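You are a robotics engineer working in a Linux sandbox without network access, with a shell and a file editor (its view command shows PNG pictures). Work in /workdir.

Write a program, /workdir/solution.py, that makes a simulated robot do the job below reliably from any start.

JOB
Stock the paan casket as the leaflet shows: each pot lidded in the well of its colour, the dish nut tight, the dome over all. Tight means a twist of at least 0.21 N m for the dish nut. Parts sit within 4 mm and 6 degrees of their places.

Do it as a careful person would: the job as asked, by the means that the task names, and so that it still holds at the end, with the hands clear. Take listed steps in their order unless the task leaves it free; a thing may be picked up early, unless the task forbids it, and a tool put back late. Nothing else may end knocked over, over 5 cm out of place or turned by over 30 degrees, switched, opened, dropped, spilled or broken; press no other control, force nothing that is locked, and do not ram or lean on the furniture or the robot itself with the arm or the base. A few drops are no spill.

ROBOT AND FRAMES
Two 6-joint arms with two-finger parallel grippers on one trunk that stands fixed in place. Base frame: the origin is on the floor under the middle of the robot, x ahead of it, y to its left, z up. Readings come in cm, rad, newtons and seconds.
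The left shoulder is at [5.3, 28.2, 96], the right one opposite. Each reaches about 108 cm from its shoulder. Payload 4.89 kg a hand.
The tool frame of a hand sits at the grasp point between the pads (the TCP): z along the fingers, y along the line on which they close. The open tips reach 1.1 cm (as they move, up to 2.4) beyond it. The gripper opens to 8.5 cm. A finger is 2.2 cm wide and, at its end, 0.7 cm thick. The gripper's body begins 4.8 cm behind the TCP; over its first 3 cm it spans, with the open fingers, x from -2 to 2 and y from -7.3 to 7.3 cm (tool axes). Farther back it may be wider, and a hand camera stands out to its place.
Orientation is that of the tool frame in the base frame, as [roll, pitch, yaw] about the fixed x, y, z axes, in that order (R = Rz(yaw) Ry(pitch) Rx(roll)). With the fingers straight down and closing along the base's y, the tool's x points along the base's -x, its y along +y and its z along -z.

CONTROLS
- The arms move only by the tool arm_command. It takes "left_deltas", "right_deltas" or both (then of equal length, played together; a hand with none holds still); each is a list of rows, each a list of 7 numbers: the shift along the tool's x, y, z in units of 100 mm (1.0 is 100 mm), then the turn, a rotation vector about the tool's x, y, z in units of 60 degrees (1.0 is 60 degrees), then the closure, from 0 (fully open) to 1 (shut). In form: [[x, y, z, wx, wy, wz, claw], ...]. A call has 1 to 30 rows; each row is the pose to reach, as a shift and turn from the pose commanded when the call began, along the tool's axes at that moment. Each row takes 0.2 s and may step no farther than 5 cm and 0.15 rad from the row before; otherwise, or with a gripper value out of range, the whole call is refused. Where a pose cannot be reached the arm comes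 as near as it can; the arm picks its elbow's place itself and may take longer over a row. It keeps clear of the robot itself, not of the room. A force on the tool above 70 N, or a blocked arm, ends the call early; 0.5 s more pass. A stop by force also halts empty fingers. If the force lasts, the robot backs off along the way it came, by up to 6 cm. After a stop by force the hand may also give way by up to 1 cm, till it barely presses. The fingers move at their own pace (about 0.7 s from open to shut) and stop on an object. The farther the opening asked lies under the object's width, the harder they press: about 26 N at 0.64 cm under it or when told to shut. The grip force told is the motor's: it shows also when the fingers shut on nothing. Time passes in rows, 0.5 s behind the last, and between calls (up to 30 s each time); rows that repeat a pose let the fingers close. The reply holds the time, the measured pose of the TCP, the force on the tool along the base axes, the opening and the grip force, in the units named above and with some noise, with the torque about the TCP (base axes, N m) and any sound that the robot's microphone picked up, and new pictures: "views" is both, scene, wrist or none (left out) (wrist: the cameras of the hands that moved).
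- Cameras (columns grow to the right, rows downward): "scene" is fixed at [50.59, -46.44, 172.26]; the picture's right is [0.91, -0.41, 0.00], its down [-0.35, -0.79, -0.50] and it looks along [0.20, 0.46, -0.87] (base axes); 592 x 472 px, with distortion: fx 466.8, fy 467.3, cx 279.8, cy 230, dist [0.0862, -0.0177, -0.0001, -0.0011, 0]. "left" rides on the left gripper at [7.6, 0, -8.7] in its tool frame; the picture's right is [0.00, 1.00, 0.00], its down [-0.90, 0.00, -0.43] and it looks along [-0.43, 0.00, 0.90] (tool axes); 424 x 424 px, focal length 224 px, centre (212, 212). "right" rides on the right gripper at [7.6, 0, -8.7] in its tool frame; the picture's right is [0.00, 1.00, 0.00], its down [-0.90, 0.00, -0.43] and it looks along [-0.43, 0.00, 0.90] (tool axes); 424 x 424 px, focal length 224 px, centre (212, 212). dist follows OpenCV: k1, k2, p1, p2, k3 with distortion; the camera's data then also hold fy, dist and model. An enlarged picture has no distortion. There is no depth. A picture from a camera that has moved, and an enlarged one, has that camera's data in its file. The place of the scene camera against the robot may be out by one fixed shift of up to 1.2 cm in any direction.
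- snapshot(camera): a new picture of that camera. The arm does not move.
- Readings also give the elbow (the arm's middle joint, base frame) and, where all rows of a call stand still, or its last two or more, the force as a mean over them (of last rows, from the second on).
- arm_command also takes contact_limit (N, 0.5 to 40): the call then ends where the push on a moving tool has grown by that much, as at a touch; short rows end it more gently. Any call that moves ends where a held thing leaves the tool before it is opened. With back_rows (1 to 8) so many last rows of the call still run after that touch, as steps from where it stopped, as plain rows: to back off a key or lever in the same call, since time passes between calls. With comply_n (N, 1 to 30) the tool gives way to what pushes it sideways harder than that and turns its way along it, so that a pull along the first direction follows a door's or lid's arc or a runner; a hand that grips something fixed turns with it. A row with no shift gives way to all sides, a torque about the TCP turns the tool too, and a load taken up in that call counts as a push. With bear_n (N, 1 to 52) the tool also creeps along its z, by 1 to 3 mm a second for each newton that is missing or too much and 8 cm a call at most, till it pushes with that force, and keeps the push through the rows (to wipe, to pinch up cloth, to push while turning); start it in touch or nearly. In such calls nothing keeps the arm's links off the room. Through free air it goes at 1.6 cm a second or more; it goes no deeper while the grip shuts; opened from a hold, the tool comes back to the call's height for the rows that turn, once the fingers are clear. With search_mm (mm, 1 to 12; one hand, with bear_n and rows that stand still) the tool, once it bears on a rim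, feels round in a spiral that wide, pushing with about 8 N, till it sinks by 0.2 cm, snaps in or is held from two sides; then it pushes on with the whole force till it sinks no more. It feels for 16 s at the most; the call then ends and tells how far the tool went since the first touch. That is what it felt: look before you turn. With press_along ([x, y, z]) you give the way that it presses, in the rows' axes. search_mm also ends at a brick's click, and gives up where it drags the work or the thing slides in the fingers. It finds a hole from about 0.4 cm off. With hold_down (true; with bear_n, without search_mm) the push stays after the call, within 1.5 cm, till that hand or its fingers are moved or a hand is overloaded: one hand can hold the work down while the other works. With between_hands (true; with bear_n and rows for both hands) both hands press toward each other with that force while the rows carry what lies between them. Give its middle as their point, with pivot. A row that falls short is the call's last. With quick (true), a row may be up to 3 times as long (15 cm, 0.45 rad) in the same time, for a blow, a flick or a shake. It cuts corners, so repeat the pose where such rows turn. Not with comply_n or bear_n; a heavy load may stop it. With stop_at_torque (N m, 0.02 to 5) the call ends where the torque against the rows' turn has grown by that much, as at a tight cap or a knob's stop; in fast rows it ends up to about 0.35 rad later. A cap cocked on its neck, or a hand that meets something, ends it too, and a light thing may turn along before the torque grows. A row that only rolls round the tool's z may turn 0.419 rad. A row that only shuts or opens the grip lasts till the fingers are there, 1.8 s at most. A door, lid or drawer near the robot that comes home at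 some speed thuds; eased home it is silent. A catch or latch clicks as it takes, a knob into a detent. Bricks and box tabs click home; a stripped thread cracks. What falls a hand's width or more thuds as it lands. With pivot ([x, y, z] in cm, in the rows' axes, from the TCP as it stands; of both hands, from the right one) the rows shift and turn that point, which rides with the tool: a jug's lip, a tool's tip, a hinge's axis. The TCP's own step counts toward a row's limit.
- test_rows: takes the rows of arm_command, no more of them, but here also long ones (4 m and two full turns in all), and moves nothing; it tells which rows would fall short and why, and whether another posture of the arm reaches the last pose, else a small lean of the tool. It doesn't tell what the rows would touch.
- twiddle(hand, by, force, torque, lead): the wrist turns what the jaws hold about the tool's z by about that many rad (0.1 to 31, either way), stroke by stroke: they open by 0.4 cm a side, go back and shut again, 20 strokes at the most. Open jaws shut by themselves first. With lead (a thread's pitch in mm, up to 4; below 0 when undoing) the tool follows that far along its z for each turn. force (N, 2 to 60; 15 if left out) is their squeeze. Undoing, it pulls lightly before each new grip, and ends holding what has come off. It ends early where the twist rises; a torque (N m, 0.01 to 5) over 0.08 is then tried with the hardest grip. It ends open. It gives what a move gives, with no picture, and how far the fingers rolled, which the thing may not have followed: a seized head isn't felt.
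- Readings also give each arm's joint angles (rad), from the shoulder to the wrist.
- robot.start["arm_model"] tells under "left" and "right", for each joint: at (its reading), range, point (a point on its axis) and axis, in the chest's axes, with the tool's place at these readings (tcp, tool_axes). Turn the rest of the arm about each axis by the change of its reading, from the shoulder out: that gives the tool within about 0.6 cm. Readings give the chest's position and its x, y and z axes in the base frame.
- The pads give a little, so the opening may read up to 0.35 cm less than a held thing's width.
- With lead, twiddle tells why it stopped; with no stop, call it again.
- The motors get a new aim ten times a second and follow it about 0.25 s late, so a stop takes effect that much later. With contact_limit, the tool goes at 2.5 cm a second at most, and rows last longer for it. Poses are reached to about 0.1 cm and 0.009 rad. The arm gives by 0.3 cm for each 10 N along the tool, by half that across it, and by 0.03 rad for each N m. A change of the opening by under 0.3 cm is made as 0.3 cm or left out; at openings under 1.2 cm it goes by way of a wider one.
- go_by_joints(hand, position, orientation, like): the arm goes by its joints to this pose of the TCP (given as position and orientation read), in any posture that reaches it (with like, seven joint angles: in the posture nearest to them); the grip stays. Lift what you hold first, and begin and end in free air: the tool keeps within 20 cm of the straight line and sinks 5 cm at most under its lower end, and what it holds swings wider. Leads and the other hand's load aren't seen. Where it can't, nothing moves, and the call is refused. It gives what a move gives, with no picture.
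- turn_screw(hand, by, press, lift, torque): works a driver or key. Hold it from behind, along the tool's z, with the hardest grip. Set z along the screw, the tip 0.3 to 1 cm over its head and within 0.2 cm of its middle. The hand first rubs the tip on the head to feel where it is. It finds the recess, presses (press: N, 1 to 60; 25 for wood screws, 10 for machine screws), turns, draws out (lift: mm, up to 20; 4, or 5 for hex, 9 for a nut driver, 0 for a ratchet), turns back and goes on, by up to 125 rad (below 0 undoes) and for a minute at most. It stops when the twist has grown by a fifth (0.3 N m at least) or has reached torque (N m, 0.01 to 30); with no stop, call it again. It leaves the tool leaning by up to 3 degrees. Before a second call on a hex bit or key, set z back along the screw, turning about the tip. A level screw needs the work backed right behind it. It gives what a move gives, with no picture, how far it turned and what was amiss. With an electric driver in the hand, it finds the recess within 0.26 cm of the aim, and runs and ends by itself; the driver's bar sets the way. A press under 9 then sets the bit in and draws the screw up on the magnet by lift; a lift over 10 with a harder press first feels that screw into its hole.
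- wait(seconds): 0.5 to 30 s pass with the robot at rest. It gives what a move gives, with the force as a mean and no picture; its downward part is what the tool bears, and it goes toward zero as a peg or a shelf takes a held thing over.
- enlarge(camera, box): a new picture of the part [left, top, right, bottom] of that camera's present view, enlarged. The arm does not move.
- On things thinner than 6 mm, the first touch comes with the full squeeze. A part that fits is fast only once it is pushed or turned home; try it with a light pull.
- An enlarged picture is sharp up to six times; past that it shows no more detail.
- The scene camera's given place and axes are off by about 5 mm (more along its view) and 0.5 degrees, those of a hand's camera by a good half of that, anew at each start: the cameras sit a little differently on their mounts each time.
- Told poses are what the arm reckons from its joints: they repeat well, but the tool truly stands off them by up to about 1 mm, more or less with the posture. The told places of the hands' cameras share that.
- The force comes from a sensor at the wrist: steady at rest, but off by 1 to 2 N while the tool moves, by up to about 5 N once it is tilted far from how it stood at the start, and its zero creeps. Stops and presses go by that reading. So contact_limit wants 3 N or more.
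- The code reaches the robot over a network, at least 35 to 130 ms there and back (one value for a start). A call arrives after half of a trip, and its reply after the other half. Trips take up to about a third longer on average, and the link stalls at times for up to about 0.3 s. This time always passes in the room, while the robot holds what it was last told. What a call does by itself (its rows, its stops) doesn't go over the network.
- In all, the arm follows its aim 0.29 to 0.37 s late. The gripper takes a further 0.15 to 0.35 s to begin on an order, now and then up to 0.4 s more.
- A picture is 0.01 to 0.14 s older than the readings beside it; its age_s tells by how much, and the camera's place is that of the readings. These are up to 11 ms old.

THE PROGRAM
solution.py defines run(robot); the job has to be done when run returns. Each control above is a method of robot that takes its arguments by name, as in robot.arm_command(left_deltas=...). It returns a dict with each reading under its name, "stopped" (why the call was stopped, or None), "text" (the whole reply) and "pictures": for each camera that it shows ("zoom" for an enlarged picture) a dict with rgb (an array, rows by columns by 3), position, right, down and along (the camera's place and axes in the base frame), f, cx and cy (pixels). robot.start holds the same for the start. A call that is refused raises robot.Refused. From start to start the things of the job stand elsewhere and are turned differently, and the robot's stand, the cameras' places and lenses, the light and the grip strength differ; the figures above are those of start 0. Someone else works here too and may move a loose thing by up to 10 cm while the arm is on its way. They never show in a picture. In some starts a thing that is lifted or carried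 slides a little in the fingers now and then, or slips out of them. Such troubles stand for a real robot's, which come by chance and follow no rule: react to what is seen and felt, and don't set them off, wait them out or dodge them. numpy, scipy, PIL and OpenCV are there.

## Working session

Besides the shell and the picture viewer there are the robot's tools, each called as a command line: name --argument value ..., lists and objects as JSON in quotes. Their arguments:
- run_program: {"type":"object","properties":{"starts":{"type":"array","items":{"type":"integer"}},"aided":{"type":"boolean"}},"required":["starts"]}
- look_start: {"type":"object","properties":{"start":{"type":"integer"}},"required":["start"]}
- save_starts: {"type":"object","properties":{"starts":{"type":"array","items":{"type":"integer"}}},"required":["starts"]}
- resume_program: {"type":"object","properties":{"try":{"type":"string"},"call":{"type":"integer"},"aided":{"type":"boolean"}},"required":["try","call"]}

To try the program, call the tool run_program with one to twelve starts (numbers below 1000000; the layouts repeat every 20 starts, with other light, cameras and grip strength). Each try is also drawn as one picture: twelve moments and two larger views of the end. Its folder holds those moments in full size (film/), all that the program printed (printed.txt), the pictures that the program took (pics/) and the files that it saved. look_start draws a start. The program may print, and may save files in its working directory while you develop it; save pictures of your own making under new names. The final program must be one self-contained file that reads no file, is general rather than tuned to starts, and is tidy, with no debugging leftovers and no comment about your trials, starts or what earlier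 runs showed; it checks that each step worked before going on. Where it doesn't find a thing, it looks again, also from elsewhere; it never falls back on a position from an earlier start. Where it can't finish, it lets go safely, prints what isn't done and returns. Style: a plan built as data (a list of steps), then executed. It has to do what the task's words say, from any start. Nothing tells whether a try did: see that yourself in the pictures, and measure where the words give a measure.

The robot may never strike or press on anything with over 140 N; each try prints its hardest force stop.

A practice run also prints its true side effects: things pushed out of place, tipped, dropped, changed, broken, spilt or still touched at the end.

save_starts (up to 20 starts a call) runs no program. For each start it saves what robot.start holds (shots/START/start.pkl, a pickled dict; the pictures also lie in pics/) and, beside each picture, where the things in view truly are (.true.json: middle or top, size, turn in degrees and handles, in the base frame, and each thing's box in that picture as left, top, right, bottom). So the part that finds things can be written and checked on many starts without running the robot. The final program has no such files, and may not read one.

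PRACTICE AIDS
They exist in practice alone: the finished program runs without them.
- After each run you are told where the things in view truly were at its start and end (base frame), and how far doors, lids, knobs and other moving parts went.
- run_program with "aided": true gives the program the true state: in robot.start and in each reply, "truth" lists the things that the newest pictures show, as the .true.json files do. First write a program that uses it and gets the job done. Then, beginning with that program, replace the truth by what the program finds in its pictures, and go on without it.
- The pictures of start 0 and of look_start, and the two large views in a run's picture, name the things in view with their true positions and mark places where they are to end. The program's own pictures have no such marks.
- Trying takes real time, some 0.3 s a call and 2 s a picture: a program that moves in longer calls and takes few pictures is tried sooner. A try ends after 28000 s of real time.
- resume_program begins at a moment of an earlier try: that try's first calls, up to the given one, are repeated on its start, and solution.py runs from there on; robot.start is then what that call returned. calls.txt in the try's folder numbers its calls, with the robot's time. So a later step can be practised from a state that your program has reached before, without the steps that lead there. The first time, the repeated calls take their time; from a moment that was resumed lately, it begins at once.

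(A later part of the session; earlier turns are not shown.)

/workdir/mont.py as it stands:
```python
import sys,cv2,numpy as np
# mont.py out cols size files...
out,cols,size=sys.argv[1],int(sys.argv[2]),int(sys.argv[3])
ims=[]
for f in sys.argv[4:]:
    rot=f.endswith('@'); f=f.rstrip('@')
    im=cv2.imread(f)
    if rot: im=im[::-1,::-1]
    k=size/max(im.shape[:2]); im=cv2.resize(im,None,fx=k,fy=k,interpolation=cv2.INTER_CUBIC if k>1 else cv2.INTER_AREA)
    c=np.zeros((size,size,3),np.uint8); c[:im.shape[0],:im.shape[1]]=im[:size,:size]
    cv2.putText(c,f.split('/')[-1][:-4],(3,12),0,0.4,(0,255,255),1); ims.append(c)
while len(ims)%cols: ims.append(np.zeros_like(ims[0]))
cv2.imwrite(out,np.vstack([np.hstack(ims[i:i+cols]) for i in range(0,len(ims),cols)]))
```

```bash
cd /workdir; cut -c1-230 runs/009_start6/log.txt | head -150
```

```text
   0.0 #0  STEP find the tray
  10.8 #5  look right <tray [77.17 -6.35 80.76] t0 s0.73> moved [ 0.09 -0.01 -0.05]  | err [-0.03 -0.25  0.16] tilt 0 
  10.8 #5  STEP calibrate the right hand's camera
  10.8 #5  > calibrate right
  16.7 #7   look right <tray [77.49 -6.06 80.74] t0 s0.76> moved [ 0.32  0.3  -0.01]  | err [0.29 0.04 0.14] tilt 0 
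  21.7 #9   look right <tray [77.34 -6.34 80.77] t0 s0.75> moved [0.17 0.02 0.01]  | err [ 0.14 -0.24  0.17] tilt 0 
  25.6 #11   look right <tray [77.14 -6.34 80.71] t0 s0.72> moved [-0.03  0.01 -0.05]  | err [-0.06 -0.24  0.11] tilt 0 
  29.0 #13   look right <tray [77.12 -6.31 80.69] t0 s0.71> moved [-0.05  0.05 -0.06]  | err [-0.08 -0.21  0.09] tilt 0 
  34.0 #15   look right <tray [77.03 -6.01 80.71] t0 s0.76> moved [-0.14  0.34 -0.05]  | err [-0.17  0.09  0.11] tilt 0 
  34.0 #15    = mount [ 0.28 -0.02  0.04] [-0.21 -0.09 -0.08] table 76.08 [-0.63 -0.63  0.95  0.04 -0.47  0.66  0.67  0.7  -0.02 -0.  ]
  34.0 #15  STEP calibrate the left hand's camera
  34.0 #15  > calibrate left
  47.8 #20   look left <tray [77.09 -5.93 81.  ] t0 s0.77> moved [-0.16  0.17  0.27]  | err [-0.11  0.17  0.4 ] tilt 0 
  52.8 #22   look left <tray [76.99 -6.14 81.  ] t0 s0.80> moved [-0.26 -0.04  0.27]  | err [-0.21 -0.04  0.4 ] tilt 0 
  56.6 #24   look left <tray [76.92 -6.15 80.98] t0 s0.78> moved [-0.32 -0.05  0.25]  | err [-0.28 -0.05  0.38] tilt 0 
  60.0 #26   look left <tray [77.05 -6.25 81.01] t0 s0.76> moved [-0.2  -0.15  0.27]  | err [-0.15 -0.15  0.41] tilt 0 
  65.0 #28   look left <tray [77.35 -6.15 81.01] t0 s0.79> moved [ 0.1  -0.05  0.28]  | err [ 0.15 -0.05  0.41] tilt 0 
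  65.0 #28    = mount [ 0.15 -0.12  0.29] [-0.08  0.06 -0.12] table 76.07 [-0.63 -0.63  0.95  0.04 -0.47  0.66  0.67  0.7  -0.02 -0.  ]
  65.0 #28  STEP find the parts
  65.0 #28  > scan right [ 69.17 -36.35  77.07] 0 5
  73.8 #31    cand <dish [ 78.09 -36.43  77.7 ] t1 s0.69>  | err [-0.01 -0.03  0.1 ] tilt 0 
  73.8 #31    cand <pot [ 72.01 -25.77  78.64] t2 s0.66>  | err [ 0.11 -0.07  0.14] tilt 0 white 
  73.8 #31    cand <pot [ 64.7  -22.1   78.21] t21 s0.65>  | err [ 0.6   0.5  -0.29] tilt 0 green 
  73.8 #31    cand <pot [ 64.7  -42.45  78.25] t18 s0.64>  | err [ 0.6  -0.25 -0.25] tilt 0 blue p
  73.8 #31    cand <pot [ 73.75 -46.94  78.57] t1 s0.57>  | err [ 0.05 -0.04  0.07] tilt 0 yellow
  73.8 #31    cand <nut [ 83.7  -50.18  77.58] t5 s0.43>  | err [ 0.1  -0.08  0.08] tilt 0 
  73.8 #31    cand <nut [ 74.1  -23.9   77.52] t63 s0.25>  | err [-9.5  26.2   0.02] tilt 0 
  73.8 #31  > scan left [69.17 23.65 77.07] 0 5
  90.3 #34    cand <dome [68.05 40.56 83.8 ] t5 s0.57>  | err [0.05 0.06 0.1 ] tilt 5 
  90.3 #34    cand <lid [79.22 21.68 77.54] t1 s0.71>  | err [ 0.32 -0.02 -0.46] tilt 0 
  90.3 #34    cand <lid [77.41 13.04 77.57] t1 s0.65>  | err [ 0.31 -0.06 -0.43] tilt 0 
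  90.3 #34    cand <lid [60.29 22.72 78.  ] t25 s0.62>  | err [-0.01  0.02  0.3 ] tilt 22 
  90.3 #34    cand <lid [69.34 12.71 78.11] t2 s0.61>  | err [0.04 0.01 0.11] tilt 0 
  90.3 #34    cand <lid [84.44 34.2  78.02] t32 s0.47>  | err [-0.06  0.    0.22] tilt 30 
  90.3 #34    cand <nut [65.34 11.58 77.8 ] t103 s0.25>  | err [-18.26  61.68   0.3 ] tilt 0 
  90.3 #34    cand <nut [57.46 24.44 77.67] t91 s0.23>  | err [-26.14  74.54   0.17] tilt 0 
  90.3 #34  > inspect <dome [68.05 40.56 83.8 ] t5 s0.57>
 103.7 #36   look left <dome [68.06 40.56 83.88] t6 s0.62> moved [ 0.01 -0.01  0.08]  | err [0.06 0.06 0.18] tilt 5 
 103.7 #36    = <dome [68.06 40.56 83.88] t6 s0.62>  | err [0.06 0.06 0.18] tilt 5 
 103.7 #36  > inspect <lid [84.44 34.2  78.02] t32 s0.47>
 107.7 #38   look left <lid [84.56 34.18 77.79] t30 s0.74> moved [ 0.11 -0.02 -0.23]  | err [ 0.06 -0.02 -0.01] tilt 30 
 107.7 #38    = <lid [84.56 34.18 77.79] t30 s0.74>  | err [ 0.06 -0.02 -0.01] tilt 30 
 107.7 #38  > inspect <lid [60.29 22.72 78.  ] t25 s0.62>
 112.0 #40   look left <lid [60.36 22.63 77.67] t22 s0.79> moved [ 0.07 -0.09 -0.33]  | err [ 0.06 -0.07 -0.03] tilt 22 
 112.0 #40    = <lid [60.36 22.63 77.67] t22 s0.79>  | err [ 0.06 -0.07 -0.03] tilt 22 
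 112.0 #40  > inspect <lid [79.22 21.68 77.54] t1 s0.71>
 115.9 #42   look left <lid [78.91 21.59 78.05] t0 s0.78> moved [-0.3  -0.08  0.51]  | err [ 0.01 -0.11  0.05] tilt 0 
 115.9 #42    = <lid [78.91 21.59 78.05] t0 s0.78>  | err [ 0.01 -0.11  0.05] tilt 0 
 115.9 #42  > inspect <lid [77.41 13.04 77.57] t1 s0.65>
 119.3 #44   look left <lid [77.12 13.05 78.01] t0 s0.78> moved [-0.29  0.01  0.44]  | err [ 0.02 -0.05  0.01] tilt 0 
 119.3 #44    = <lid [77.12 13.05 78.01] t0 s0.78>  | err [ 0.02 -0.05  0.01] tilt 0 
 119.3 #44  > inspect <lid [69.34 12.71 78.11] t2 s0.61>
 122.8 #46   look left <lid [69.3  12.62 78.02] t0 s0.77> moved [-0.03 -0.09 -0.09]  | err [ 0.   -0.08  0.02] tilt 0 
 122.8 #46    = <lid [69.3  12.62 78.02] t0 s0.77>  | err [ 0.   -0.08  0.02] tilt 0 
 122.8 #46  > inspect <pot [ 64.7  -22.1   78.21] t21 s0.65>
 132.2 #49   look right <pot [ 64.84 -22.73  77.91] t8 s0.28> moved [ 0.14 -0.63 -0.3 ]  | err [ 0.74 -0.13 -0.59] tilt 0 green 
 132.2 #49    = <pot [ 64.18 -22.62  78.55] t0 s0.80 c[-0.41  0.53]>  | err [ 0.08 -0.02  0.05] tilt 0 green 
 132.2 #49  > inspect <pot [ 72.01 -25.77  78.64] t2 s0.66>
 138.0 #51   look right <pot [ 72.04 -25.72  78.57] t0 s0.80> moved [ 0.03  0.05 -0.08]  | err [ 0.14 -0.02  0.07] tilt 0 white 
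 138.0 #51    = <pot [ 72.04 -25.72  78.57] t0 s0.80 c[-0.01  0.  ]>  | err [ 0.14 -0.02  0.07] tilt 0 white 
 138.0 #51  > inspect <dish [ 78.09 -36.43  77.7 ] t1 s0.69>
 141.1 #53   look right <dish [ 78.15 -36.43  77.63] t0 s0.75> moved [ 0.06  0.   -0.07]  | err [ 0.05 -0.03  0.03] tilt 0 
 141.1 #53    = <dish [ 78.15 -36.43  77.63] t0 s0.75>  | err [ 0.05 -0.03  0.03] tilt 0 
 141.1 #53  > inspect <pot [ 64.7  -42.45  78.25] t18 s0.64>
 145.5 #55   look right <pot [ 64.18 -42.25  78.52] t0 s0.76> moved [-0.52  0.2   0.27]  | err [ 0.08 -0.05  0.02] tilt 0 blue p
 145.5 #55    = <pot [ 64.18 -42.25  78.52] t0 s0.76 c[-0.67 -0.65]>  | err [ 0.08 -0.05  0.02] tilt 0 blue p
 145.5 #55  > inspect <pot [ 73.75 -46.94  78.57] t1 s0.57>
 148.4 #57   look right <pot [ 73.76 -46.97  78.53] t0 s0.84> moved [ 0.01 -0.03 -0.03]  | err [ 0.06 -0.07  0.03] tilt 0 yellow
 148.4 #57    = <pot [ 73.76 -46.97  78.53] t0 s0.84 c[0.65 0.72]>  | err [ 0.06 -0.07  0.03] tilt 0 yellow
 148.4 #57  > inspect <nut [ 83.7  -50.18  77.58] t5 s0.43>
 151.2 #59   look right <nut [ 83.72 -50.31  77.5 ] t0 s0.78> moved [ 0.02 -0.13 -0.08]  | err [ 0.12 -0.21 -0.  ] tilt 0 
 151.2 #59    = <nut [ 83.72 -50.31  77.5 ] t0 s0.78>  | err [ 0.12 -0.21 -0.  ] tilt 0 
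 151.2 #59  > inspect <nut [57.46 24.44 77.67] t91 s0.23>
 162.0 #63   look left <nut [55.9  24.52 77.66] t103 s0.20> moved [-1.56  0.08 -0.02]  | err [-27.7   74.62   0.16] tilt 0 
 169.0 #65   look left <nut [56.83 22.97 77.66] t81 s0.22> moved [-0.63 -1.47 -0.01]  | err [-26.77  73.07   0.16] tilt 0 
 169.0 #65    = None 
 169.0 #65  > inspect <nut [65.34 11.58 77.8 ] t103 s0.25>
 179.9 #68   look left <nut [66.06 10.12 77.84] t95 s0.20> moved [ 0.72 -1.46  0.04]  | err [-17.54  60.22   0.34] tilt 0 
 187.2 #70   look left <nut [63.91 11.47 77.53] t101 s0.53> moved [-1.44 -0.11 -0.27]  | err [-19.69  61.57   0.03] tilt 0 
 187.2 #70    = None 
 187.2 #70  > inspect <nut [ 74.1  -23.9   77.52] t63 s0.25>
 200.0 #73   look right <nut [ 73.4  -22.29  77.4 ] t55 s0.15> moved [-0.7   1.62 -0.12]  | err [-10.2   27.81  -0.1 ] tilt 0 
 207.1 #75   look right <nut [ 73.52 -25.87  77.6 ] t54 s0.69> moved [-0.58 -1.96  0.08]  | err [-10.08  24.23   0.1 ] tilt 0 
 207.1 #75    = <nut [ 73.52 -25.87  77.6 ] t54 s0.69>  | err [-10.08  24.23   0.1 ] tilt 0 
 207.1 #75  > scan right [ 69.17 -36.35  77.07] -35 18
 211.5 #77    cand <pot [ 82.62 -24.01  78.53] t2 s0.53>  | err [ 0.12 -0.01  0.03] tilt 0 red po
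 211.5 #77  > scan left [69.17 23.65 77.07] 35 18
 226.4 #80    cand <nut [79.15 45.87 77.72] t133 s0.48>  | err [-4.45 95.97  0.22] tilt 0 
 226.4 #80    cand <nut [87.6  34.53 77.7 ] t138 s0.22>  | err [ 4.   84.63  0.2 ] tilt 0 
 226.4 #80  > inspect <nut [79.15 45.87 77.72] t133 s0.48>
 233.8 #82   look left <nut [77.99 45.95 77.61] t126 s0.17> moved [-1.16  0.07 -0.12]  | err [-5.61 96.05  0.11] tilt 0 
 242.1 #84   look left <nut [81.16 43.92 77.58] t140 s0.23> moved [ 2.01 -1.96 -0.14]  | err [-2.44 94.02  0.08] tilt 0 
 242.1 #84    = None 
 242.1 #84  > inspect <pot [ 82.62 -24.01  78.53] t2 s0.53>
 253.2 #87   look right <pot [ 82.64 -24.02  78.55] t0 s0.77> moved [ 0.02 -0.01  0.02]  | err [ 0.14 -0.02  0.05] tilt 0 red po
 253.2 #87    = <pot [ 82.64 -24.02  78.55] t0 s0.77 c[0.98 0.04]>  | err [ 0.14 -0.02  0.05] tilt 0 red po
 253.2 #87  STEP put each pot into the well of its colour
 253.2 #87  grasp right <pot [ 64.18 -42.25  78.52] t0 s0.76 c[-0.67 -0.65]> [0.57 ([ 64.18 -42.25  80.47] yaw-14 lean0)] beta 0 cpu 0.2
 253.2 #87  grasp right <pot [ 82.64 -24.02  78.55] t0 s0.77 c[0.98 0.04]> [0.70 ([ 82.64 -24.02  80.51] yaw3 lean0)] beta 0 cpu 0.2
 253.2 #87  grasp right <pot [ 64.18 -22.62  78.55] t0 s0.80 c[-0.41  0.53]> [0.63 ([ 64.18 -22.62  80.5 ] yaw6 lean0)] beta 0 cpu 0.2
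 253.2 #87  grasp right <pot [ 73.76 -46.97  78.53] t0 s0.84 c[0.65 0.72]> [0.56 ([ 73.76 -46.97  80.49] yaw-16 lean0)] beta 0 cpu 0.1
 253.2 #87  grasp right <pot [ 72.04 -25.72  78.57] t0 s0.80 c[-0.01  0.  ]> [0.73 ([ 72.04 -25.72  80.52] yaw2 lean0)] beta 0 cpu 0.2
 253.2 #87  > pick right <pot [ 73.76 -46.97  78.53] t0 s0.84 c[0.65 0.72]> ([ 73.76 -46.97  80.49] yaw-16 lean0) <pot [73.61 -9.4  78.27] t0 s0.00>
 256.9 #89   look right <pot [ 73.76 -46.91  78.58] t0 s0.82 c[0.65 0.72]> moved [0.   0.06 0.04]  | err [ 0.06 -0.01  0.08] tilt 0 yellow
 256.9 #89   grasp right <pot [ 73.76 -46.91  78.58] t0 s0.82 c[0.65 0.72]> [0.57 ([ 73.76 -46.91  80.53] yaw-16 lean0)] beta 0 cpu 0.2
 263.1 #91     . arm_command [[contact_limit 6]] [73.72, -46.97, 82.27] F [-0.8, -0.4, 0.1] T [0.05, -0.12, 0.01] o 5.41  
 266.0 #92     . arm_command [[contact_limit 3.50]] [73.77, -46.87, 80.56] F [-0.7, -0.9, 1.1] T [0.12, -0.11, 0.01] o 5.44  
 268.2 #93     opening 0 -> 4.0
 271.6 #95   load <pot [ 73.78 -46.83  88.67] t0 s0.68 c[0.65 0.72]> in hand [ 0.01 -0.04  2.06] [-0.  0. -1.] o 4.0  | err [ 0.08 -0.03 -0.03] tilt 0 yellow
 271.6 #95  > place right seat:pot3
 276.3 #97    load <pot [73.45 -9.43 88.73] t0 s0.67 c[0.65 0.72]> in hand [ 0.01 -0.03  2.07] [-0.  0. -1.] o 4.0  | err [ 0.15 -0.03  0.03] tilt 0 yellow
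 276.3 #98    look right <tray [77.24 -6.1  80.7 ] t0 s0.76> moved [ 0.05 -0.03 -0.02]  | err [ 0.04 -0.    0.1 ] tilt 0 
 279.2 #99     = line_up ([73.65 -9.42 80.32] yaw28 lean0)
 284.4 #100      . arm_command [[contact_limit 6]] [73.68, -9.45, 81.73] F [-0.2, -1.2, -1.1] T [0.17, -0.03, 0.0] o 4.0  
 287.8 #101      . arm_command [[contact_limit 4]] [73.62, -9.41, 80.25] F [-0.4, -0.6, 0.1] T [0.08, -0.06, 0.01] o 4.0 stopped in row 14 (right hand): the force on the tool changed by as much as was asked; the commanded pose now
 287.8 #101     = lower -0.07
 287.8 #102   load <pot [73.63 -9.48 78.2 ] t0 s0.60 c[0.65 0.72]> in hand [ 0.   -0.02  2.08] [-0.  0. -1.] o 4.0  | err [ 0.13  0.02 -0.  ] tilt 0 yellow
 287.8 #103   look right <tray [77.24 -6.11 80.67] t0 s0.70> moved [ 0.01 -0.01 -0.04]  | err [ 0.04 -0.01  0.07] tilt 0 
 289.9 #104     opening 4.6499999999999995 -> 4.7
 293.4 #105  > confirm right <pot [73.63 -9.48 78.2 ] t0 s0.60 c[0.65 0.72]> seat:pot3
 296.2 #107   look right <pot [73.63 -9.44 78.2 ] t1 s0.74 c[0.65 0.72]> moved [0.01 0.03 0.  ]  | err [ 0.13  0.06 -0.  ] tilt 0 yellow
 296.2 #108   look right <tray [77.21 -6.1  80.72] t0 s0.73> moved [-0.03  0.01  0.05]  | err [ 0.01 -0.    0.12] tilt 0 
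 296.2 #108  grasp right <pot [ 64.18 -42.25  78.52] t0 s0.76 c[-0.67 -0.65]> [0.57 ([ 64.18 -42.25  80.47] yaw-14 lean0)] beta 0 cpu 0.1
 296.2 #108  grasp right <pot [ 82.64 -24.02  78.55] t0 s0.77 c[0.98 0.04]> [0.70 ([ 82.64 -24.02  80.51] yaw3 lean0)] beta 0 cpu 0.1
 296.2 #108  grasp right <pot [ 64.18 -22.62  78.55] t0 s0.80 c[-0.41  0.53]> [0.72 ([ 64.18 -22.62  80.5 ] yaw6 lean0)] beta 0 cpu 0.2
 296.2 #108  grasp right <pot [ 72.04 -25.72  78.57] t0 s0.80 c[-0.01  0.  ]> [0.73 ([ 72.04 -25.72  80.52] yaw2 lean0)] beta 0 cpu 0.2
 296.2 #108  > pick right <pot [ 64.18 -42.25  78.52] t0 s0.76 c[-0.67 -0.65]> ([ 64.18 -42.25  80.47] yaw-14 lean0) <pot [82.06 -5.5  78.27] t0 s0.00>
 300.7 #110   look right <pot [ 64.17 -42.18  78.51] t0 s0.81 c[-0.67 -0.65]> moved [-0.01  0.07 -0.01]  | err [0.07 0.02 0.01] tilt 0 blue p
 300.7 #110   grasp right <pot [ 64.17 -42.18  78.51] t0 s0.81 c[-0.67 -0.65]> [0.57 ([ 64.17 -42.18  80.47] yaw-13 lean0)] beta 0 cpu 0.1
 306.8 #112     . arm_command [[contact_limit 6]] [64.17, -42.2, 82.33] F [-0.8, -0.1, 0.0] T [0.03, -0.12, 0.01] o 5.44  
 310.0 #113     . arm_command [[contact_limit 3.50]] [64.15, -42.21, 80.44] F [-0.7, -0.3, 0.0] T [0.05, -0.12, 0.02] o 5.44  
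 312.0 #114     opening 0 -> 4.0
 315.3 #116   load <pot [ 64.17 -42.2   88.8 ] t0 s0.75 c[-0.67 -0.65]> in hand [-0.04 -0.03  1.93] [-0.  0. -1.] o 4.0  | err [ 0.07 -0.   -0.  ] tilt 0 blue p
 315.3 #116  > place right seat:pot0
 320.4 #118    load <pot [81.96 -5.43 88.79] t0 s0.66 c[-0.67 -0.65]> in hand [-0.03 -0.03  1.95] [-0.  0. -1.] o 4.0  | err [ 0.06 -0.03 -0.01] tilt 0 blue p
 320.4 #119    look right <tray [77.26 -6.09 80.73] t0 s0.70> moved [0.05 0.01 0.01]  | err [0.06 0.01 0.13] tilt 0 
 323.3 #120     = line_up ([82.08 -5.48 80.23] yaw22 lean0)
 328.5 #121      . arm_command [[contact_limit 6]] [82.15, -5.51, 81.63] F [-1.2, -0.6, -1.5] T [0.1, -0.18, 0.0] o 3.97  
 331.9 #122      . arm_command [[contact_limit 4]] [82.03, -5.49, 80.16] F [-1.2, -0.5, 0.6] T [0.09, -0.18, 0.01] o 3.97 stopped in row 14 (right hand): the force on the tool changed by as much as was asked; the commanded pose no
 331.9 #122     = lower -0.07
 331.9 #123   load <pot [82.33 -5.54 77.98] t3 s0.45 c[-0.67 -0.65]> in hand [-0.23 -0.14  2.2 ] [ 0.02  0.04 -1.  ] o 4.0  | err [ 0.33 -0.04 -0.22] tilt 0 blue p
 331.9 #124   look right <tray [77.28 -6.09 80.68] t0 s0.68> moved [ 0.03  0.   -0.05]  | err [0.08 0.01 0.08] tilt 0 
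 334.2 #125     opening 4.6499999999999995 -> 4.6
 337.8 #126  > confirm right <pot [82.33 -5.54 77.98] t3 s0.45 c[-0.67 -0.65]> seat:pot0
 340.6 #128   look right <pot [82.13 -5.5  78.18] t1 s0.72 c[-0.67 -0.65]> moved [-0.2   0.05  0.2 ]  | err [ 0.13  0.   -0.02] tilt 0 blue p
 340.6 #129   look right <tray [77.27 -6.08 80.72] t0 s0.70> moved [-0.01  0.01  0.04]  | err [0.07 0.02 0.12] tilt 0 
 340.6 #129  grasp right <pot [ 82.64 -24.02  78.55] t0 s0.77 c[0.98 0.04]> [0.79 ([ 82.64 -24.02  80.51] yaw3 lean0)] beta 0 cpu 0.2
 340.6 #129  grasp right <pot [ 64.18 -22.62  78.55] t0 s0.80 c[-0.41  0.53]> [0.72 ([ 64.18 -22.62  80.5 ] yaw6 lean0)] beta 0 cpu 0.2
 340.6 #129  grasp right <pot [ 72.04 -25.72  78.57] t0 s0.80 c[-0.01  0.  ]> [1.45 ([ 72.04 -25.72  80.52] yaw2 lean0)] beta 0 cpu 0.3
 340.6 #129  > pick right <pot [ 64.18 -22.62  78.55] t0 s0.80 c[-0.41  0.53]> ([ 64.18 -22.62  80.5 ] yaw6 lean0) <pot [72.99 -3.7  78.27] t0 s0.00>
```

```bash
cd /workdir; grep -n -B12 -A8 -m1 "TROUBLE" runs/009_start0/log.txt | cut -c1-230; grep -A14 "> slide_tray" runs/009_start0/log.txt | cut -c1-230 | head -20; grep -h " load " runs/009_*/log.txt | awk '{print $8,$9,$10}' | tr '\n' ';' | cut -c1-1500
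```

```text
186- 374.0 #161   grasp right <pot [ 75.67 -22.75  78.55] t0 s0.84 c[0.98 0.05]> [2.35 ([ 75.61 -22.76  80.75] yaw5 lean20)] beta 20 cpu 0.2
187- 380.1 #163     . arm_command [[contact_limit 6]] [74.96, -22.86, 82.49] F [-0.8, 0.5, -0.3] T [-0.07, -0.14, -0.02] o 5.44  
188- 383.2 #164     . arm_command [[contact_limit 3.50]] [75.57, -22.74, 80.71] F [-0.6, 0.2, -0.1] T [-0.03, -0.1, 0.0] o 5.44  
189- 385.4 #165     opening 0 -> 4.0
190- 388.7 #167   load <pot [ 75.67 -22.81  88.71] t1 s0.83 c[0.98 0.05]> in hand [ 0.72 -0.05  2.12] [-0.34 -0.   -0.94] o 4.0  | err [-0.03 -0.01  0.01] tilt 1 red po
191- 388.7 #167  > place right seat:pot4
192- 392.9 #169    load <pot [82.96  7.   88.93] t0 s0.79 c[0.98 0.05]> in hand [ 0.71 -0.05  2.13] [-0.34 -0.   -0.94] o 4.0  | err [-0.04 -0.    0.03] tilt 0 red po
193- 392.9 #170    look right <tray [78.6   9.16 80.7 ] t0 s0.71> moved [-0.01 -0.02  0.02]  | err [-0.1  -0.04  0.1 ] tilt 0 
194- 395.9 #171     = line_up ([82.97  7.1  80.49] yaw-26 lean20)
195- 401.0 #172      . arm_command [[contact_limit 6]] [83.05, 7.09, 81.84] F [-0.8, 0.2, -0.9] T [-0.02, -0.12, 0.01] o 4.03  
196- 404.5 #173      . arm_command [[contact_limit 4]] [82.97, 7.09, 80.42] F [-0.4, 0.6, 0.7] T [-0.09, -0.08, 0.01] o 4.03 stopped in row 15 (right hand): the force on the tool changed by as much as was asked; the commanded pose
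197- 404.5 #173     = lower -0.07
198: 404.5 #174    TROUBLE the pot doesn't show in the fingers None
199- 404.5 #174  > recover the pot doesn't show in the fingers
200- 404.5 #174   > put_down right
201- 414.2 #176      . arm_command [[contact_limit 6]] [82.5, -6.78, 81.78] F [-0.5, 0.4, -1.6] T [-0.03, -0.13, 0.0] o 4.03  
202- 417.2 #177      . arm_command [[contact_limit 4]] [82.53, -6.78, 80.73] F [-0.3, 0.5, 0.3] T [-0.04, -0.07, 0.01] o 4.03 stopped in row 12 (right hand): the force on the tool changed by as much as was asked; the commanded pos
203- 418.5 #178      opening 4.6499999999999995 -> 4.6
204- 422.0 #179   > find_tray
205- 431.8 #183    look right <tray [78.58  9.12 80.77] t0 s0.71> moved [-0.01 -0.03  0.11]  | err [-0.12 -0.08  0.17] tilt 0 
206- 431.8 #183   > scan right [82.61 -6.82 77.07] 15.53 5
 153.2 #61  > slide_tray [78.29  9.09 80.98]
 163.2 #64   look left <tray [86.52  9.22 80.74] t0 s0.78> moved [ 0.01 -0.    0.02]  | err [ 0.02 -0.08  0.14] tilt 0 
 169.3 #66     . arm_command [[contact_limit 6]] [86.52, 9.22, 85.31] F [0.0, 0.0, 1.1] T [0.0, -0.01, 0.01] o 3.55  
 172.5 #67     . arm_command [[contact_limit 3.50]] [86.55, 9.21, 83.49] F [-0.1, -0.5, 0.6] T [0.07, 0.01, 0.01] o 3.55  
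 173.8 #68     opening 0 -> 2.2
 178.5 #69     . arm_command [[contact_limit 25]] [78.25, 9.14, 83.19] F [-0.8, 0.3, -2.9] T [0.05, -0.03, 0.01] o 2.18  
 180.1 #70     opening 3.58 -> 3.6
 183.2 #72   look left <tray [78.71  9.15 80.73] t0 s0.77> moved [ 0.49 -0.   -0.01]  | err [ 0.01 -0.05  0.13] tilt 0 
 183.2 #72  grasp right <pot [82.63 -7.02 78.56] t0 s0.82 c[-0.38  0.74]> [1.26 ([82.42 -7.08 80.67] yaw15 lean10)] beta 10 cpu 0.1
 183.2 #72  grasp right <pot [ 69.93 -27.07  78.57] t0 s0.83 c[0.71 0.66]> [1.09 ([ 69.93 -27.07  80.52] yaw1 lean0)] beta 0 cpu 0.2
 183.2 #72  grasp right <pot [ 69.8  -15.71  78.58] t0 s0.85 c[0.08 0.06]> [0.57 ([ 69.8  -15.71  80.53] yaw11 lean0)] beta 0 cpu 0.1
 183.2 #72  grasp right <pot [ 68.63 -34.39  78.56] t0 s0.86 c[-0.65 -0.63]> [0.70 ([ 68.63 -34.39  80.52] yaw-5 lean0)] beta 0 cpu 0.2
 183.2 #72  grasp right <pot [ 75.65 -22.71  78.54] t0 s0.85 c[0.98 0.05]> [1.25 ([ 75.43 -22.72  80.65] yaw5 lean10)] beta 10 cpu 0.2
 183.2 #72  > pick right <pot [ 69.8  -15.71  78.58] t0 s0.85 c[0.08 0.06]> ([ 69.8  -15.71  80.53] yaw11 lean0) <pot [73.89  8.31 78.28] t0 s0.00>
 192.8 #75   look right <pot [ 69.8  -15.71  78.52] t0 s0.84 c[0.08 0.06]> moved [ 0.01 -0.   -0.06]  | err [-0.1  -0.01  0.02] tilt 0 white 
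--
 815.4 #301  > slide_tray [78.29  9.09 80.98]
 825.9 #304   look left <tray [78.97  9.49 80.73] t0 s0.68> moved [ 0.11 -0.01 -0.02]  | err [ 0.07 -0.01  0.13] tilt 0 
 832.2 #306     . arm_command [[contact_limit 6]] [78.99, 9.49, 85.28] F [-0.4, 0.3, 0.2] T [-0.06, -0.06, -0.01] o 3.58  
 835.3 #307     . arm_command [[contact_limit 3.50]] [78.97, 9.54, 83.56] F [-0.9, -0.2, 0.2] T [0.0, -0.14, 0.0] o 3.58  
88.82] t0 s0.79;t0 s0.74 c[0.08;t3 s0.46 c[0.08;88.72] t0 s0.75;t0 s0.71 c[-0.65;t0 s0.68 c[-0.65;88.78] t0 s0.78;] t0 s0.70;t0 s0.60 c[0.71;t0 s0.79 c[-0.38;t0 s0.79 c[-0.38;t0 s0.58 c[-0.38;88.71] t1 s0.83;t0 s0.79 c[0.98;t0 s0.82 c[0.96;t0 s0.79 c[0.96;t1 s0.81 c[0.97;t0 s0.80 c[0.97;t0 s0.81 c[0.96;t0 s0.80 c[0.96;t0 s0.81 c[0.96;t0 s0.79 c[0.96;t0 s0.81 c[0.97;t0 s0.79 c[0.97;t0 s0.80 c[0.96;t0 s0.78 c[0.96;t25 s0.72 c[0.98;t0 s0.77 c[0.98;88.78] t0 s0.75;t0 s0.74 c[-0.69;t3 s0.36 c[-0.69;88.85] t0 s0.74;t0 s0.69 c[0.01;t0 s0.69 c[0.01;88.75] t0 s0.79;t0 s0.71 c[-0.37;t0 s0.70 c[-0.37;88.79] t0 s0.80;t0 s0.73 c[0.95;t1 s0.58 c[0.95;89.34] t21 s0.77;t0 s0.73 c[0.7;t0 s0.69 c[0.7;88.67] t0 s0.68;t0 s0.67 c[0.65;] t0 s0.60;88.8 ] t0;t0 s0.66 c[-0.67;t3 s0.45 c[-0.67;88.81] t0 s0.77;t1 s0.68 c[-0.41;t0 s0.66 c[-0.41;88.71] t0 s0.73;88.74] t0 s0.62;78.24] t0 s0.47;88.72] t0 s0.75;t0 s0.76 c[0.98;t0 s0.70 c[0.98;
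```

```bash
cd /workdir; sed -n 150,230p runs/009_start6/log.txt | grep -v grasp | cut -c1-200; ls runs/009_start6/v0075* runs/009_start6/v0123*; python mont.py /tmp/a.png 3 424 runs/009_start6/v0075_nut.jpg runs/009_start6/v0123_load.jpg runs/009_start6/v0031_scan.jpg runs/009_start0/pics/174_zoom.png@ runs/009_start6/v0119_tray.jpg runs/009_start6/v0124_tray.jpg
```

```text
 340.6 #129  > pick right <pot [ 64.18 -22.62  78.55] t0 s0.80 c[-0.41  0.53]> ([ 64.18 -22.62  80.5 ] yaw6 lean0) <pot [72.99 -3.7  78.27] t0 s0.00>
 344.8 #131   look right <pot [ 64.16 -22.6   78.54] t0 s0.78 c[-0.41  0.53]> moved [-0.02  0.02 -0.01]  | err [ 0.06 -0.    0.04] tilt 0 green 
 350.9 #133     . arm_command [[contact_limit 6]] [64.16, -22.62, 82.28] F [-1.2, -0.5, -0.4] T [0.08, -0.17, 0.02] o 5.44  
 354.1 #134     . arm_command [[contact_limit 3.50]] [64.18, -22.64, 80.5] F [-1.3, -1.1, -0.5] T [0.16, -0.2, 0.01] o 5.44  
 356.1 #135     opening 0 -> 4.0
 359.4 #137   load <pot [ 64.14 -22.64  88.81] t0 s0.77 c[-0.41  0.53]> in hand [ 0.02 -0.03  1.99] [-0.  0. -1.] o 4.0  | err [ 0.14 -0.04  0.01] tilt 0 green 
 359.4 #137  > place right seat:pot2
 362.9 #139    load <pot [73.16 -3.61 88.28] t1 s0.68 c[-0.41  0.53]> in hand [ 0.05 -0.03  2.3 ] [-0.01 -0.   -1.  ] o 4.0  | err [ 0.16 -0.01 -0.02] tilt 0 green 
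 362.9 #140    look right <tray [77.24 -6.1  80.68] t0 s0.72> moved [-0.03 -0.03 -0.05]  | err [ 0.04 -0.    0.08] tilt 0 
 365.9 #141     = line_up ([72.99 -3.72 80.53] yaw-44 lean1)
 371.1 #142      . arm_command [[contact_limit 6]] [72.95, -3.77, 81.97] F [-0.8, -0.2, -1.1] T [0.03, -0.12, 0.02] o 4.0  
 374.4 #143      . arm_command [[contact_limit 4]] [72.98, -3.73, 80.52] F [-1.0, -0.3, 0.1] T [0.05, -0.18, 0.02] o 4.0 stopped in row 14 (right hand): the force on the tool changed by as much as was
 374.4 #143     = lower -0.01
 374.4 #144   load <pot [73.01 -3.67 78.24] t0 s0.66 c[-0.41  0.53]> in hand [ 0.05 -0.03  2.3 ] [-0.01  0.   -1.  ] o 4.0  | err [ 0.11 -0.07  0.04] tilt 0 green 
 374.4 #145   look right <tray [77.26 -6.1  80.7 ] t0 s0.68> moved [0.02 0.   0.03]  | err [0.06 0.   0.1 ] tilt 0 
 376.4 #146     opening 4.6499999999999995 -> 4.6
 380.0 #147  > confirm right <pot [73.02 -3.67 78.24] t0 s0.66 c[-0.41  0.53]> seat:pot2
 382.8 #149   look right <pot [73.05 -3.71 78.22] t0 s0.73 c[-0.41  0.53]> moved [ 0.04 -0.04 -0.02]  | err [ 0.05 -0.11  0.02] tilt 0 green 
 382.8 #150   look right <tray [77.22 -6.11 80.69] t0 s0.67> moved [-0.03 -0.02 -0.02]  | err [ 0.02 -0.01  0.09] tilt 0 
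 382.8 #150  > pick right <pot [ 72.04 -25.72  78.57] t0 s0.80 c[-0.01  0.  ]> ([ 72.04 -25.72  80.52] yaw2 lean0) <pot [ 79.28 -10.55  78.24] t0 s0.00>
 387.2 #152   look right <pot [ 72.04 -25.73  78.55] t0 s0.84 c[-0.01  0.  ]> moved [ 0.01 -0.01 -0.02]  | err [ 0.14 -0.03  0.05] tilt 0 white 
 393.4 #154     . arm_command [[contact_limit 6]] [71.99, -25.73, 82.33] F [-0.6, -0.3, -0.7] T [0.05, -0.08, 0.01] o 5.41  
 396.6 #155     . arm_command [[contact_limit 3.50]] [72.09, -25.72, 80.5] F [-0.6, -0.2, -0.4] T [0.04, -0.07, 0.01] o 5.41  
 398.8 #156     opening 0 -> 4.0
 402.1 #158   load <pot [ 72.01 -25.73  88.71] t0 s0.73 c[-0.01  0.  ]> in hand [ 0.02 -0.04  1.99] [ 0.    0.01 -1.  ] o 4.0  | err [ 0.11 -0.03  0.01] tilt 0 white 
 402.1 #158  > place right seat:pot4
 406.0 #160    load <pot [ 79.36 -10.5   88.74] t0 s0.62 c[-0.01  0.  ]> in hand [ 0.03 -0.03  1.98] [-0.    0.01 -1.  ] o 4.0  | err [0.06 0.   0.04] tilt 0 white 
 406.0 #161    look right <tray [77.26 -6.12 80.69] t0 s0.67> moved [ 0.04 -0.    0.  ]  | err [ 0.06 -0.02  0.09] tilt 0 
 409.0 #162     = line_up ([ 79.35 -10.57  80.22] yaw-65 lean0)
 414.1 #163      . arm_command [[contact_limit 6]] [79.29, -10.57, 81.6] F [-0.9, 0.3, -0.8] T [-0.05, -0.14, 0.03] o 4.0  
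 417.6 #164      . arm_command [[contact_limit 4]] [79.29, -10.59, 80.19] F [-0.9, 0.1, -0.6] T [0.01, -0.15, 0.01] o 4.0 stopped in row 14 (right hand): the force on the tool changed by as much as wa
 417.6 #164     = lower -0.03
 417.6 #165   load <pot [ 79.37 -10.48  78.24] t0 s0.47 c[-0.01  0.  ]> in hand [ 0.05 -0.03  1.96] [-0.    0.01 -1.  ] o 4.0  | err [0.07 0.02 0.04] tilt 0 white 
 417.6 #166   look right <tray [77.29 -6.12 80.64] t0 s0.54> moved [ 0.02  0.   -0.05]  | err [ 0.09 -0.02  0.04] tilt 0 
 420.4 #167     opening 4.6499999999999995 -> 4.7
 424.0 #168  > confirm right <pot [ 79.37 -10.48  78.24] t0 s0.47 c[-0.01  0.  ]> seat:pot4
 426.7 #170   look right <pot [78.98 -9.8  78.77] t10 s0.46 c[-0.01  0.  ]> moved [-0.39  0.69  0.53]  | err [-0.32  0.7   0.57] tilt 0 white 
 430.8 #172   look right <pot [ 79.39 -10.52  78.26] t0 s0.74 c[-0.01  0.  ]> moved [ 0.03 -0.03  0.02]  | err [ 0.09 -0.02  0.06] tilt 0 white 
 430.8 #173   look right <tray [77.28 -6.12 80.74] t0 s0.59> moved [-0.  -0.   0.1]  | err [ 0.08 -0.02  0.14] tilt 0 
 430.8 #173  > pick right <pot [ 82.64 -24.02  78.55] t0 s0.77 c[0.98 0.04]> ([ 82.64 -24.02  80.51] yaw3 lean0) <pot [78.24 -1.32 78.29] t0 s0.00>
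 435.2 #175   look right <pot [ 82.61 -24.01  78.53] t0 s0.78 c[0.98 0.04]> moved [-0.03  0.01 -0.02]  | err [ 0.11 -0.01  0.03] tilt 0 red po
 441.4 #177     . arm_command [[contact_limit 6]] [82.57, -24.0, 82.29] F [-1.0, -0.1, -0.6] T [0.02, -0.15, 0.01] o 5.47  
 444.5 #178     . arm_command [[contact_limit 3.50]] [82.59, -24.01, 80.46] F [-1.7, -0.2, -0.2] T [0.04, -0.25, 0.0] o 5.47  
 446.7 #179     opening 0 -> 4.0
 450.1 #181   load <pot [ 82.63 -24.1   88.72] t0 s0.75 c[0.98 0.04]> in hand [-0.05 -0.03  1.99] [ 0. -0. -1.] o 4.0  | err [0.13 0.   0.02] tilt 0 red po
 450.1 #181  > place right seat:pot1
 457.5 #184    load <pot [78.38 -1.34 88.76] t0 s0.76 c[0.98 0.04]> in hand [-0.03 -0.03  1.97] [-0. -0. -1.] o 4.0  | err [ 0.08 -0.04  0.06] tilt 0 red po
 457.5 #185    look right <tray [77.25 -6.13 80.65] t0 s0.70> moved [-0.03 -0.01 -0.09]  | err [ 0.05 -0.03  0.05] tilt 0 
 460.5 #186     = line_up ([78.24 -1.3  80.17] yaw-101 lean0)
 465.7 #187      . arm_command [[contact_limit 6]] [78.22, -1.29, 81.55] F [-0.7, 0.1, -1.2] T [0.0, -0.1, 0.01] o 4.0  
 468.4 #188      . arm_command [[contact_limit 4]] [78.21, -1.28, 80.55] F [-1.6, -0.6, -0.3] T [0.07, -0.11, 0.01] o 4.0 stopped in row 11 (right hand): the force on the tool changed by as much as wa
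 485.8 #189      . arm_command [[bear_n 8] [search_mm 4] [press_along [0.00 0.00 1.00]]] [78.26, -1.29, 80.12] F [0.0, -7.5, 6.9] T [-0.04, -0.27, -0.01] o 4.0  ['the right tool went since the first t
 485.8 #189     = lower -0.05
 485.8 #190   load <pot [78.36 -1.27 78.24] t0 s0.70 c[0.98 0.04]> in hand [-0.01 -0.02  1.9 ] [-0.01 -0.   -1.  ] o 4.0  | err [ 0.06 -0.07  0.04] tilt 0 red po
 485.8 #191   look right <tray [77.19 -6.16 80.65] t0 s0.68> moved [-0.06 -0.03 -0.01]  | err [ 0.09 -0.06  0.05] tilt 0 
 488.7 #192     opening 4.6499999999999995 -> 4.6
 492.3 #193  > confirm right <pot [78.36 -1.27 78.24] t0 s0.70 c[0.98 0.04]> seat:pot1
 495.0 #195   look right <pot [78.35 -1.29 78.19] t0 s0.78 c[0.98 0.04]> moved [-0.01 -0.02 -0.05]  | err [ 0.05 -0.09 -0.01] tilt 0 red po
 495.0 #196   look right <tray [77.19 -6.14 80.64] t0 s0.66> moved [ 0.    0.02 -0.01]  | err [ 0.09 -0.04  0.04] tilt 0 
runs/009_start6/v0075_nut.jpg
runs/009_start6/v0123_load.jpg[ WARN:0@0.015] global loadsave.cpp:275 findDecoder imread_('runs/009_start0/pics/174_zoom.png'): can't open/read file: check file path/integrity
Traceback (most recent call last):
  File "/workdir/mont.py", line 8, in <module>
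    if rot: im=im[::-1,::-1]
               ~~^^^^^^^^^^^
TypeError: 'NoneType' object is not subscriptable
```

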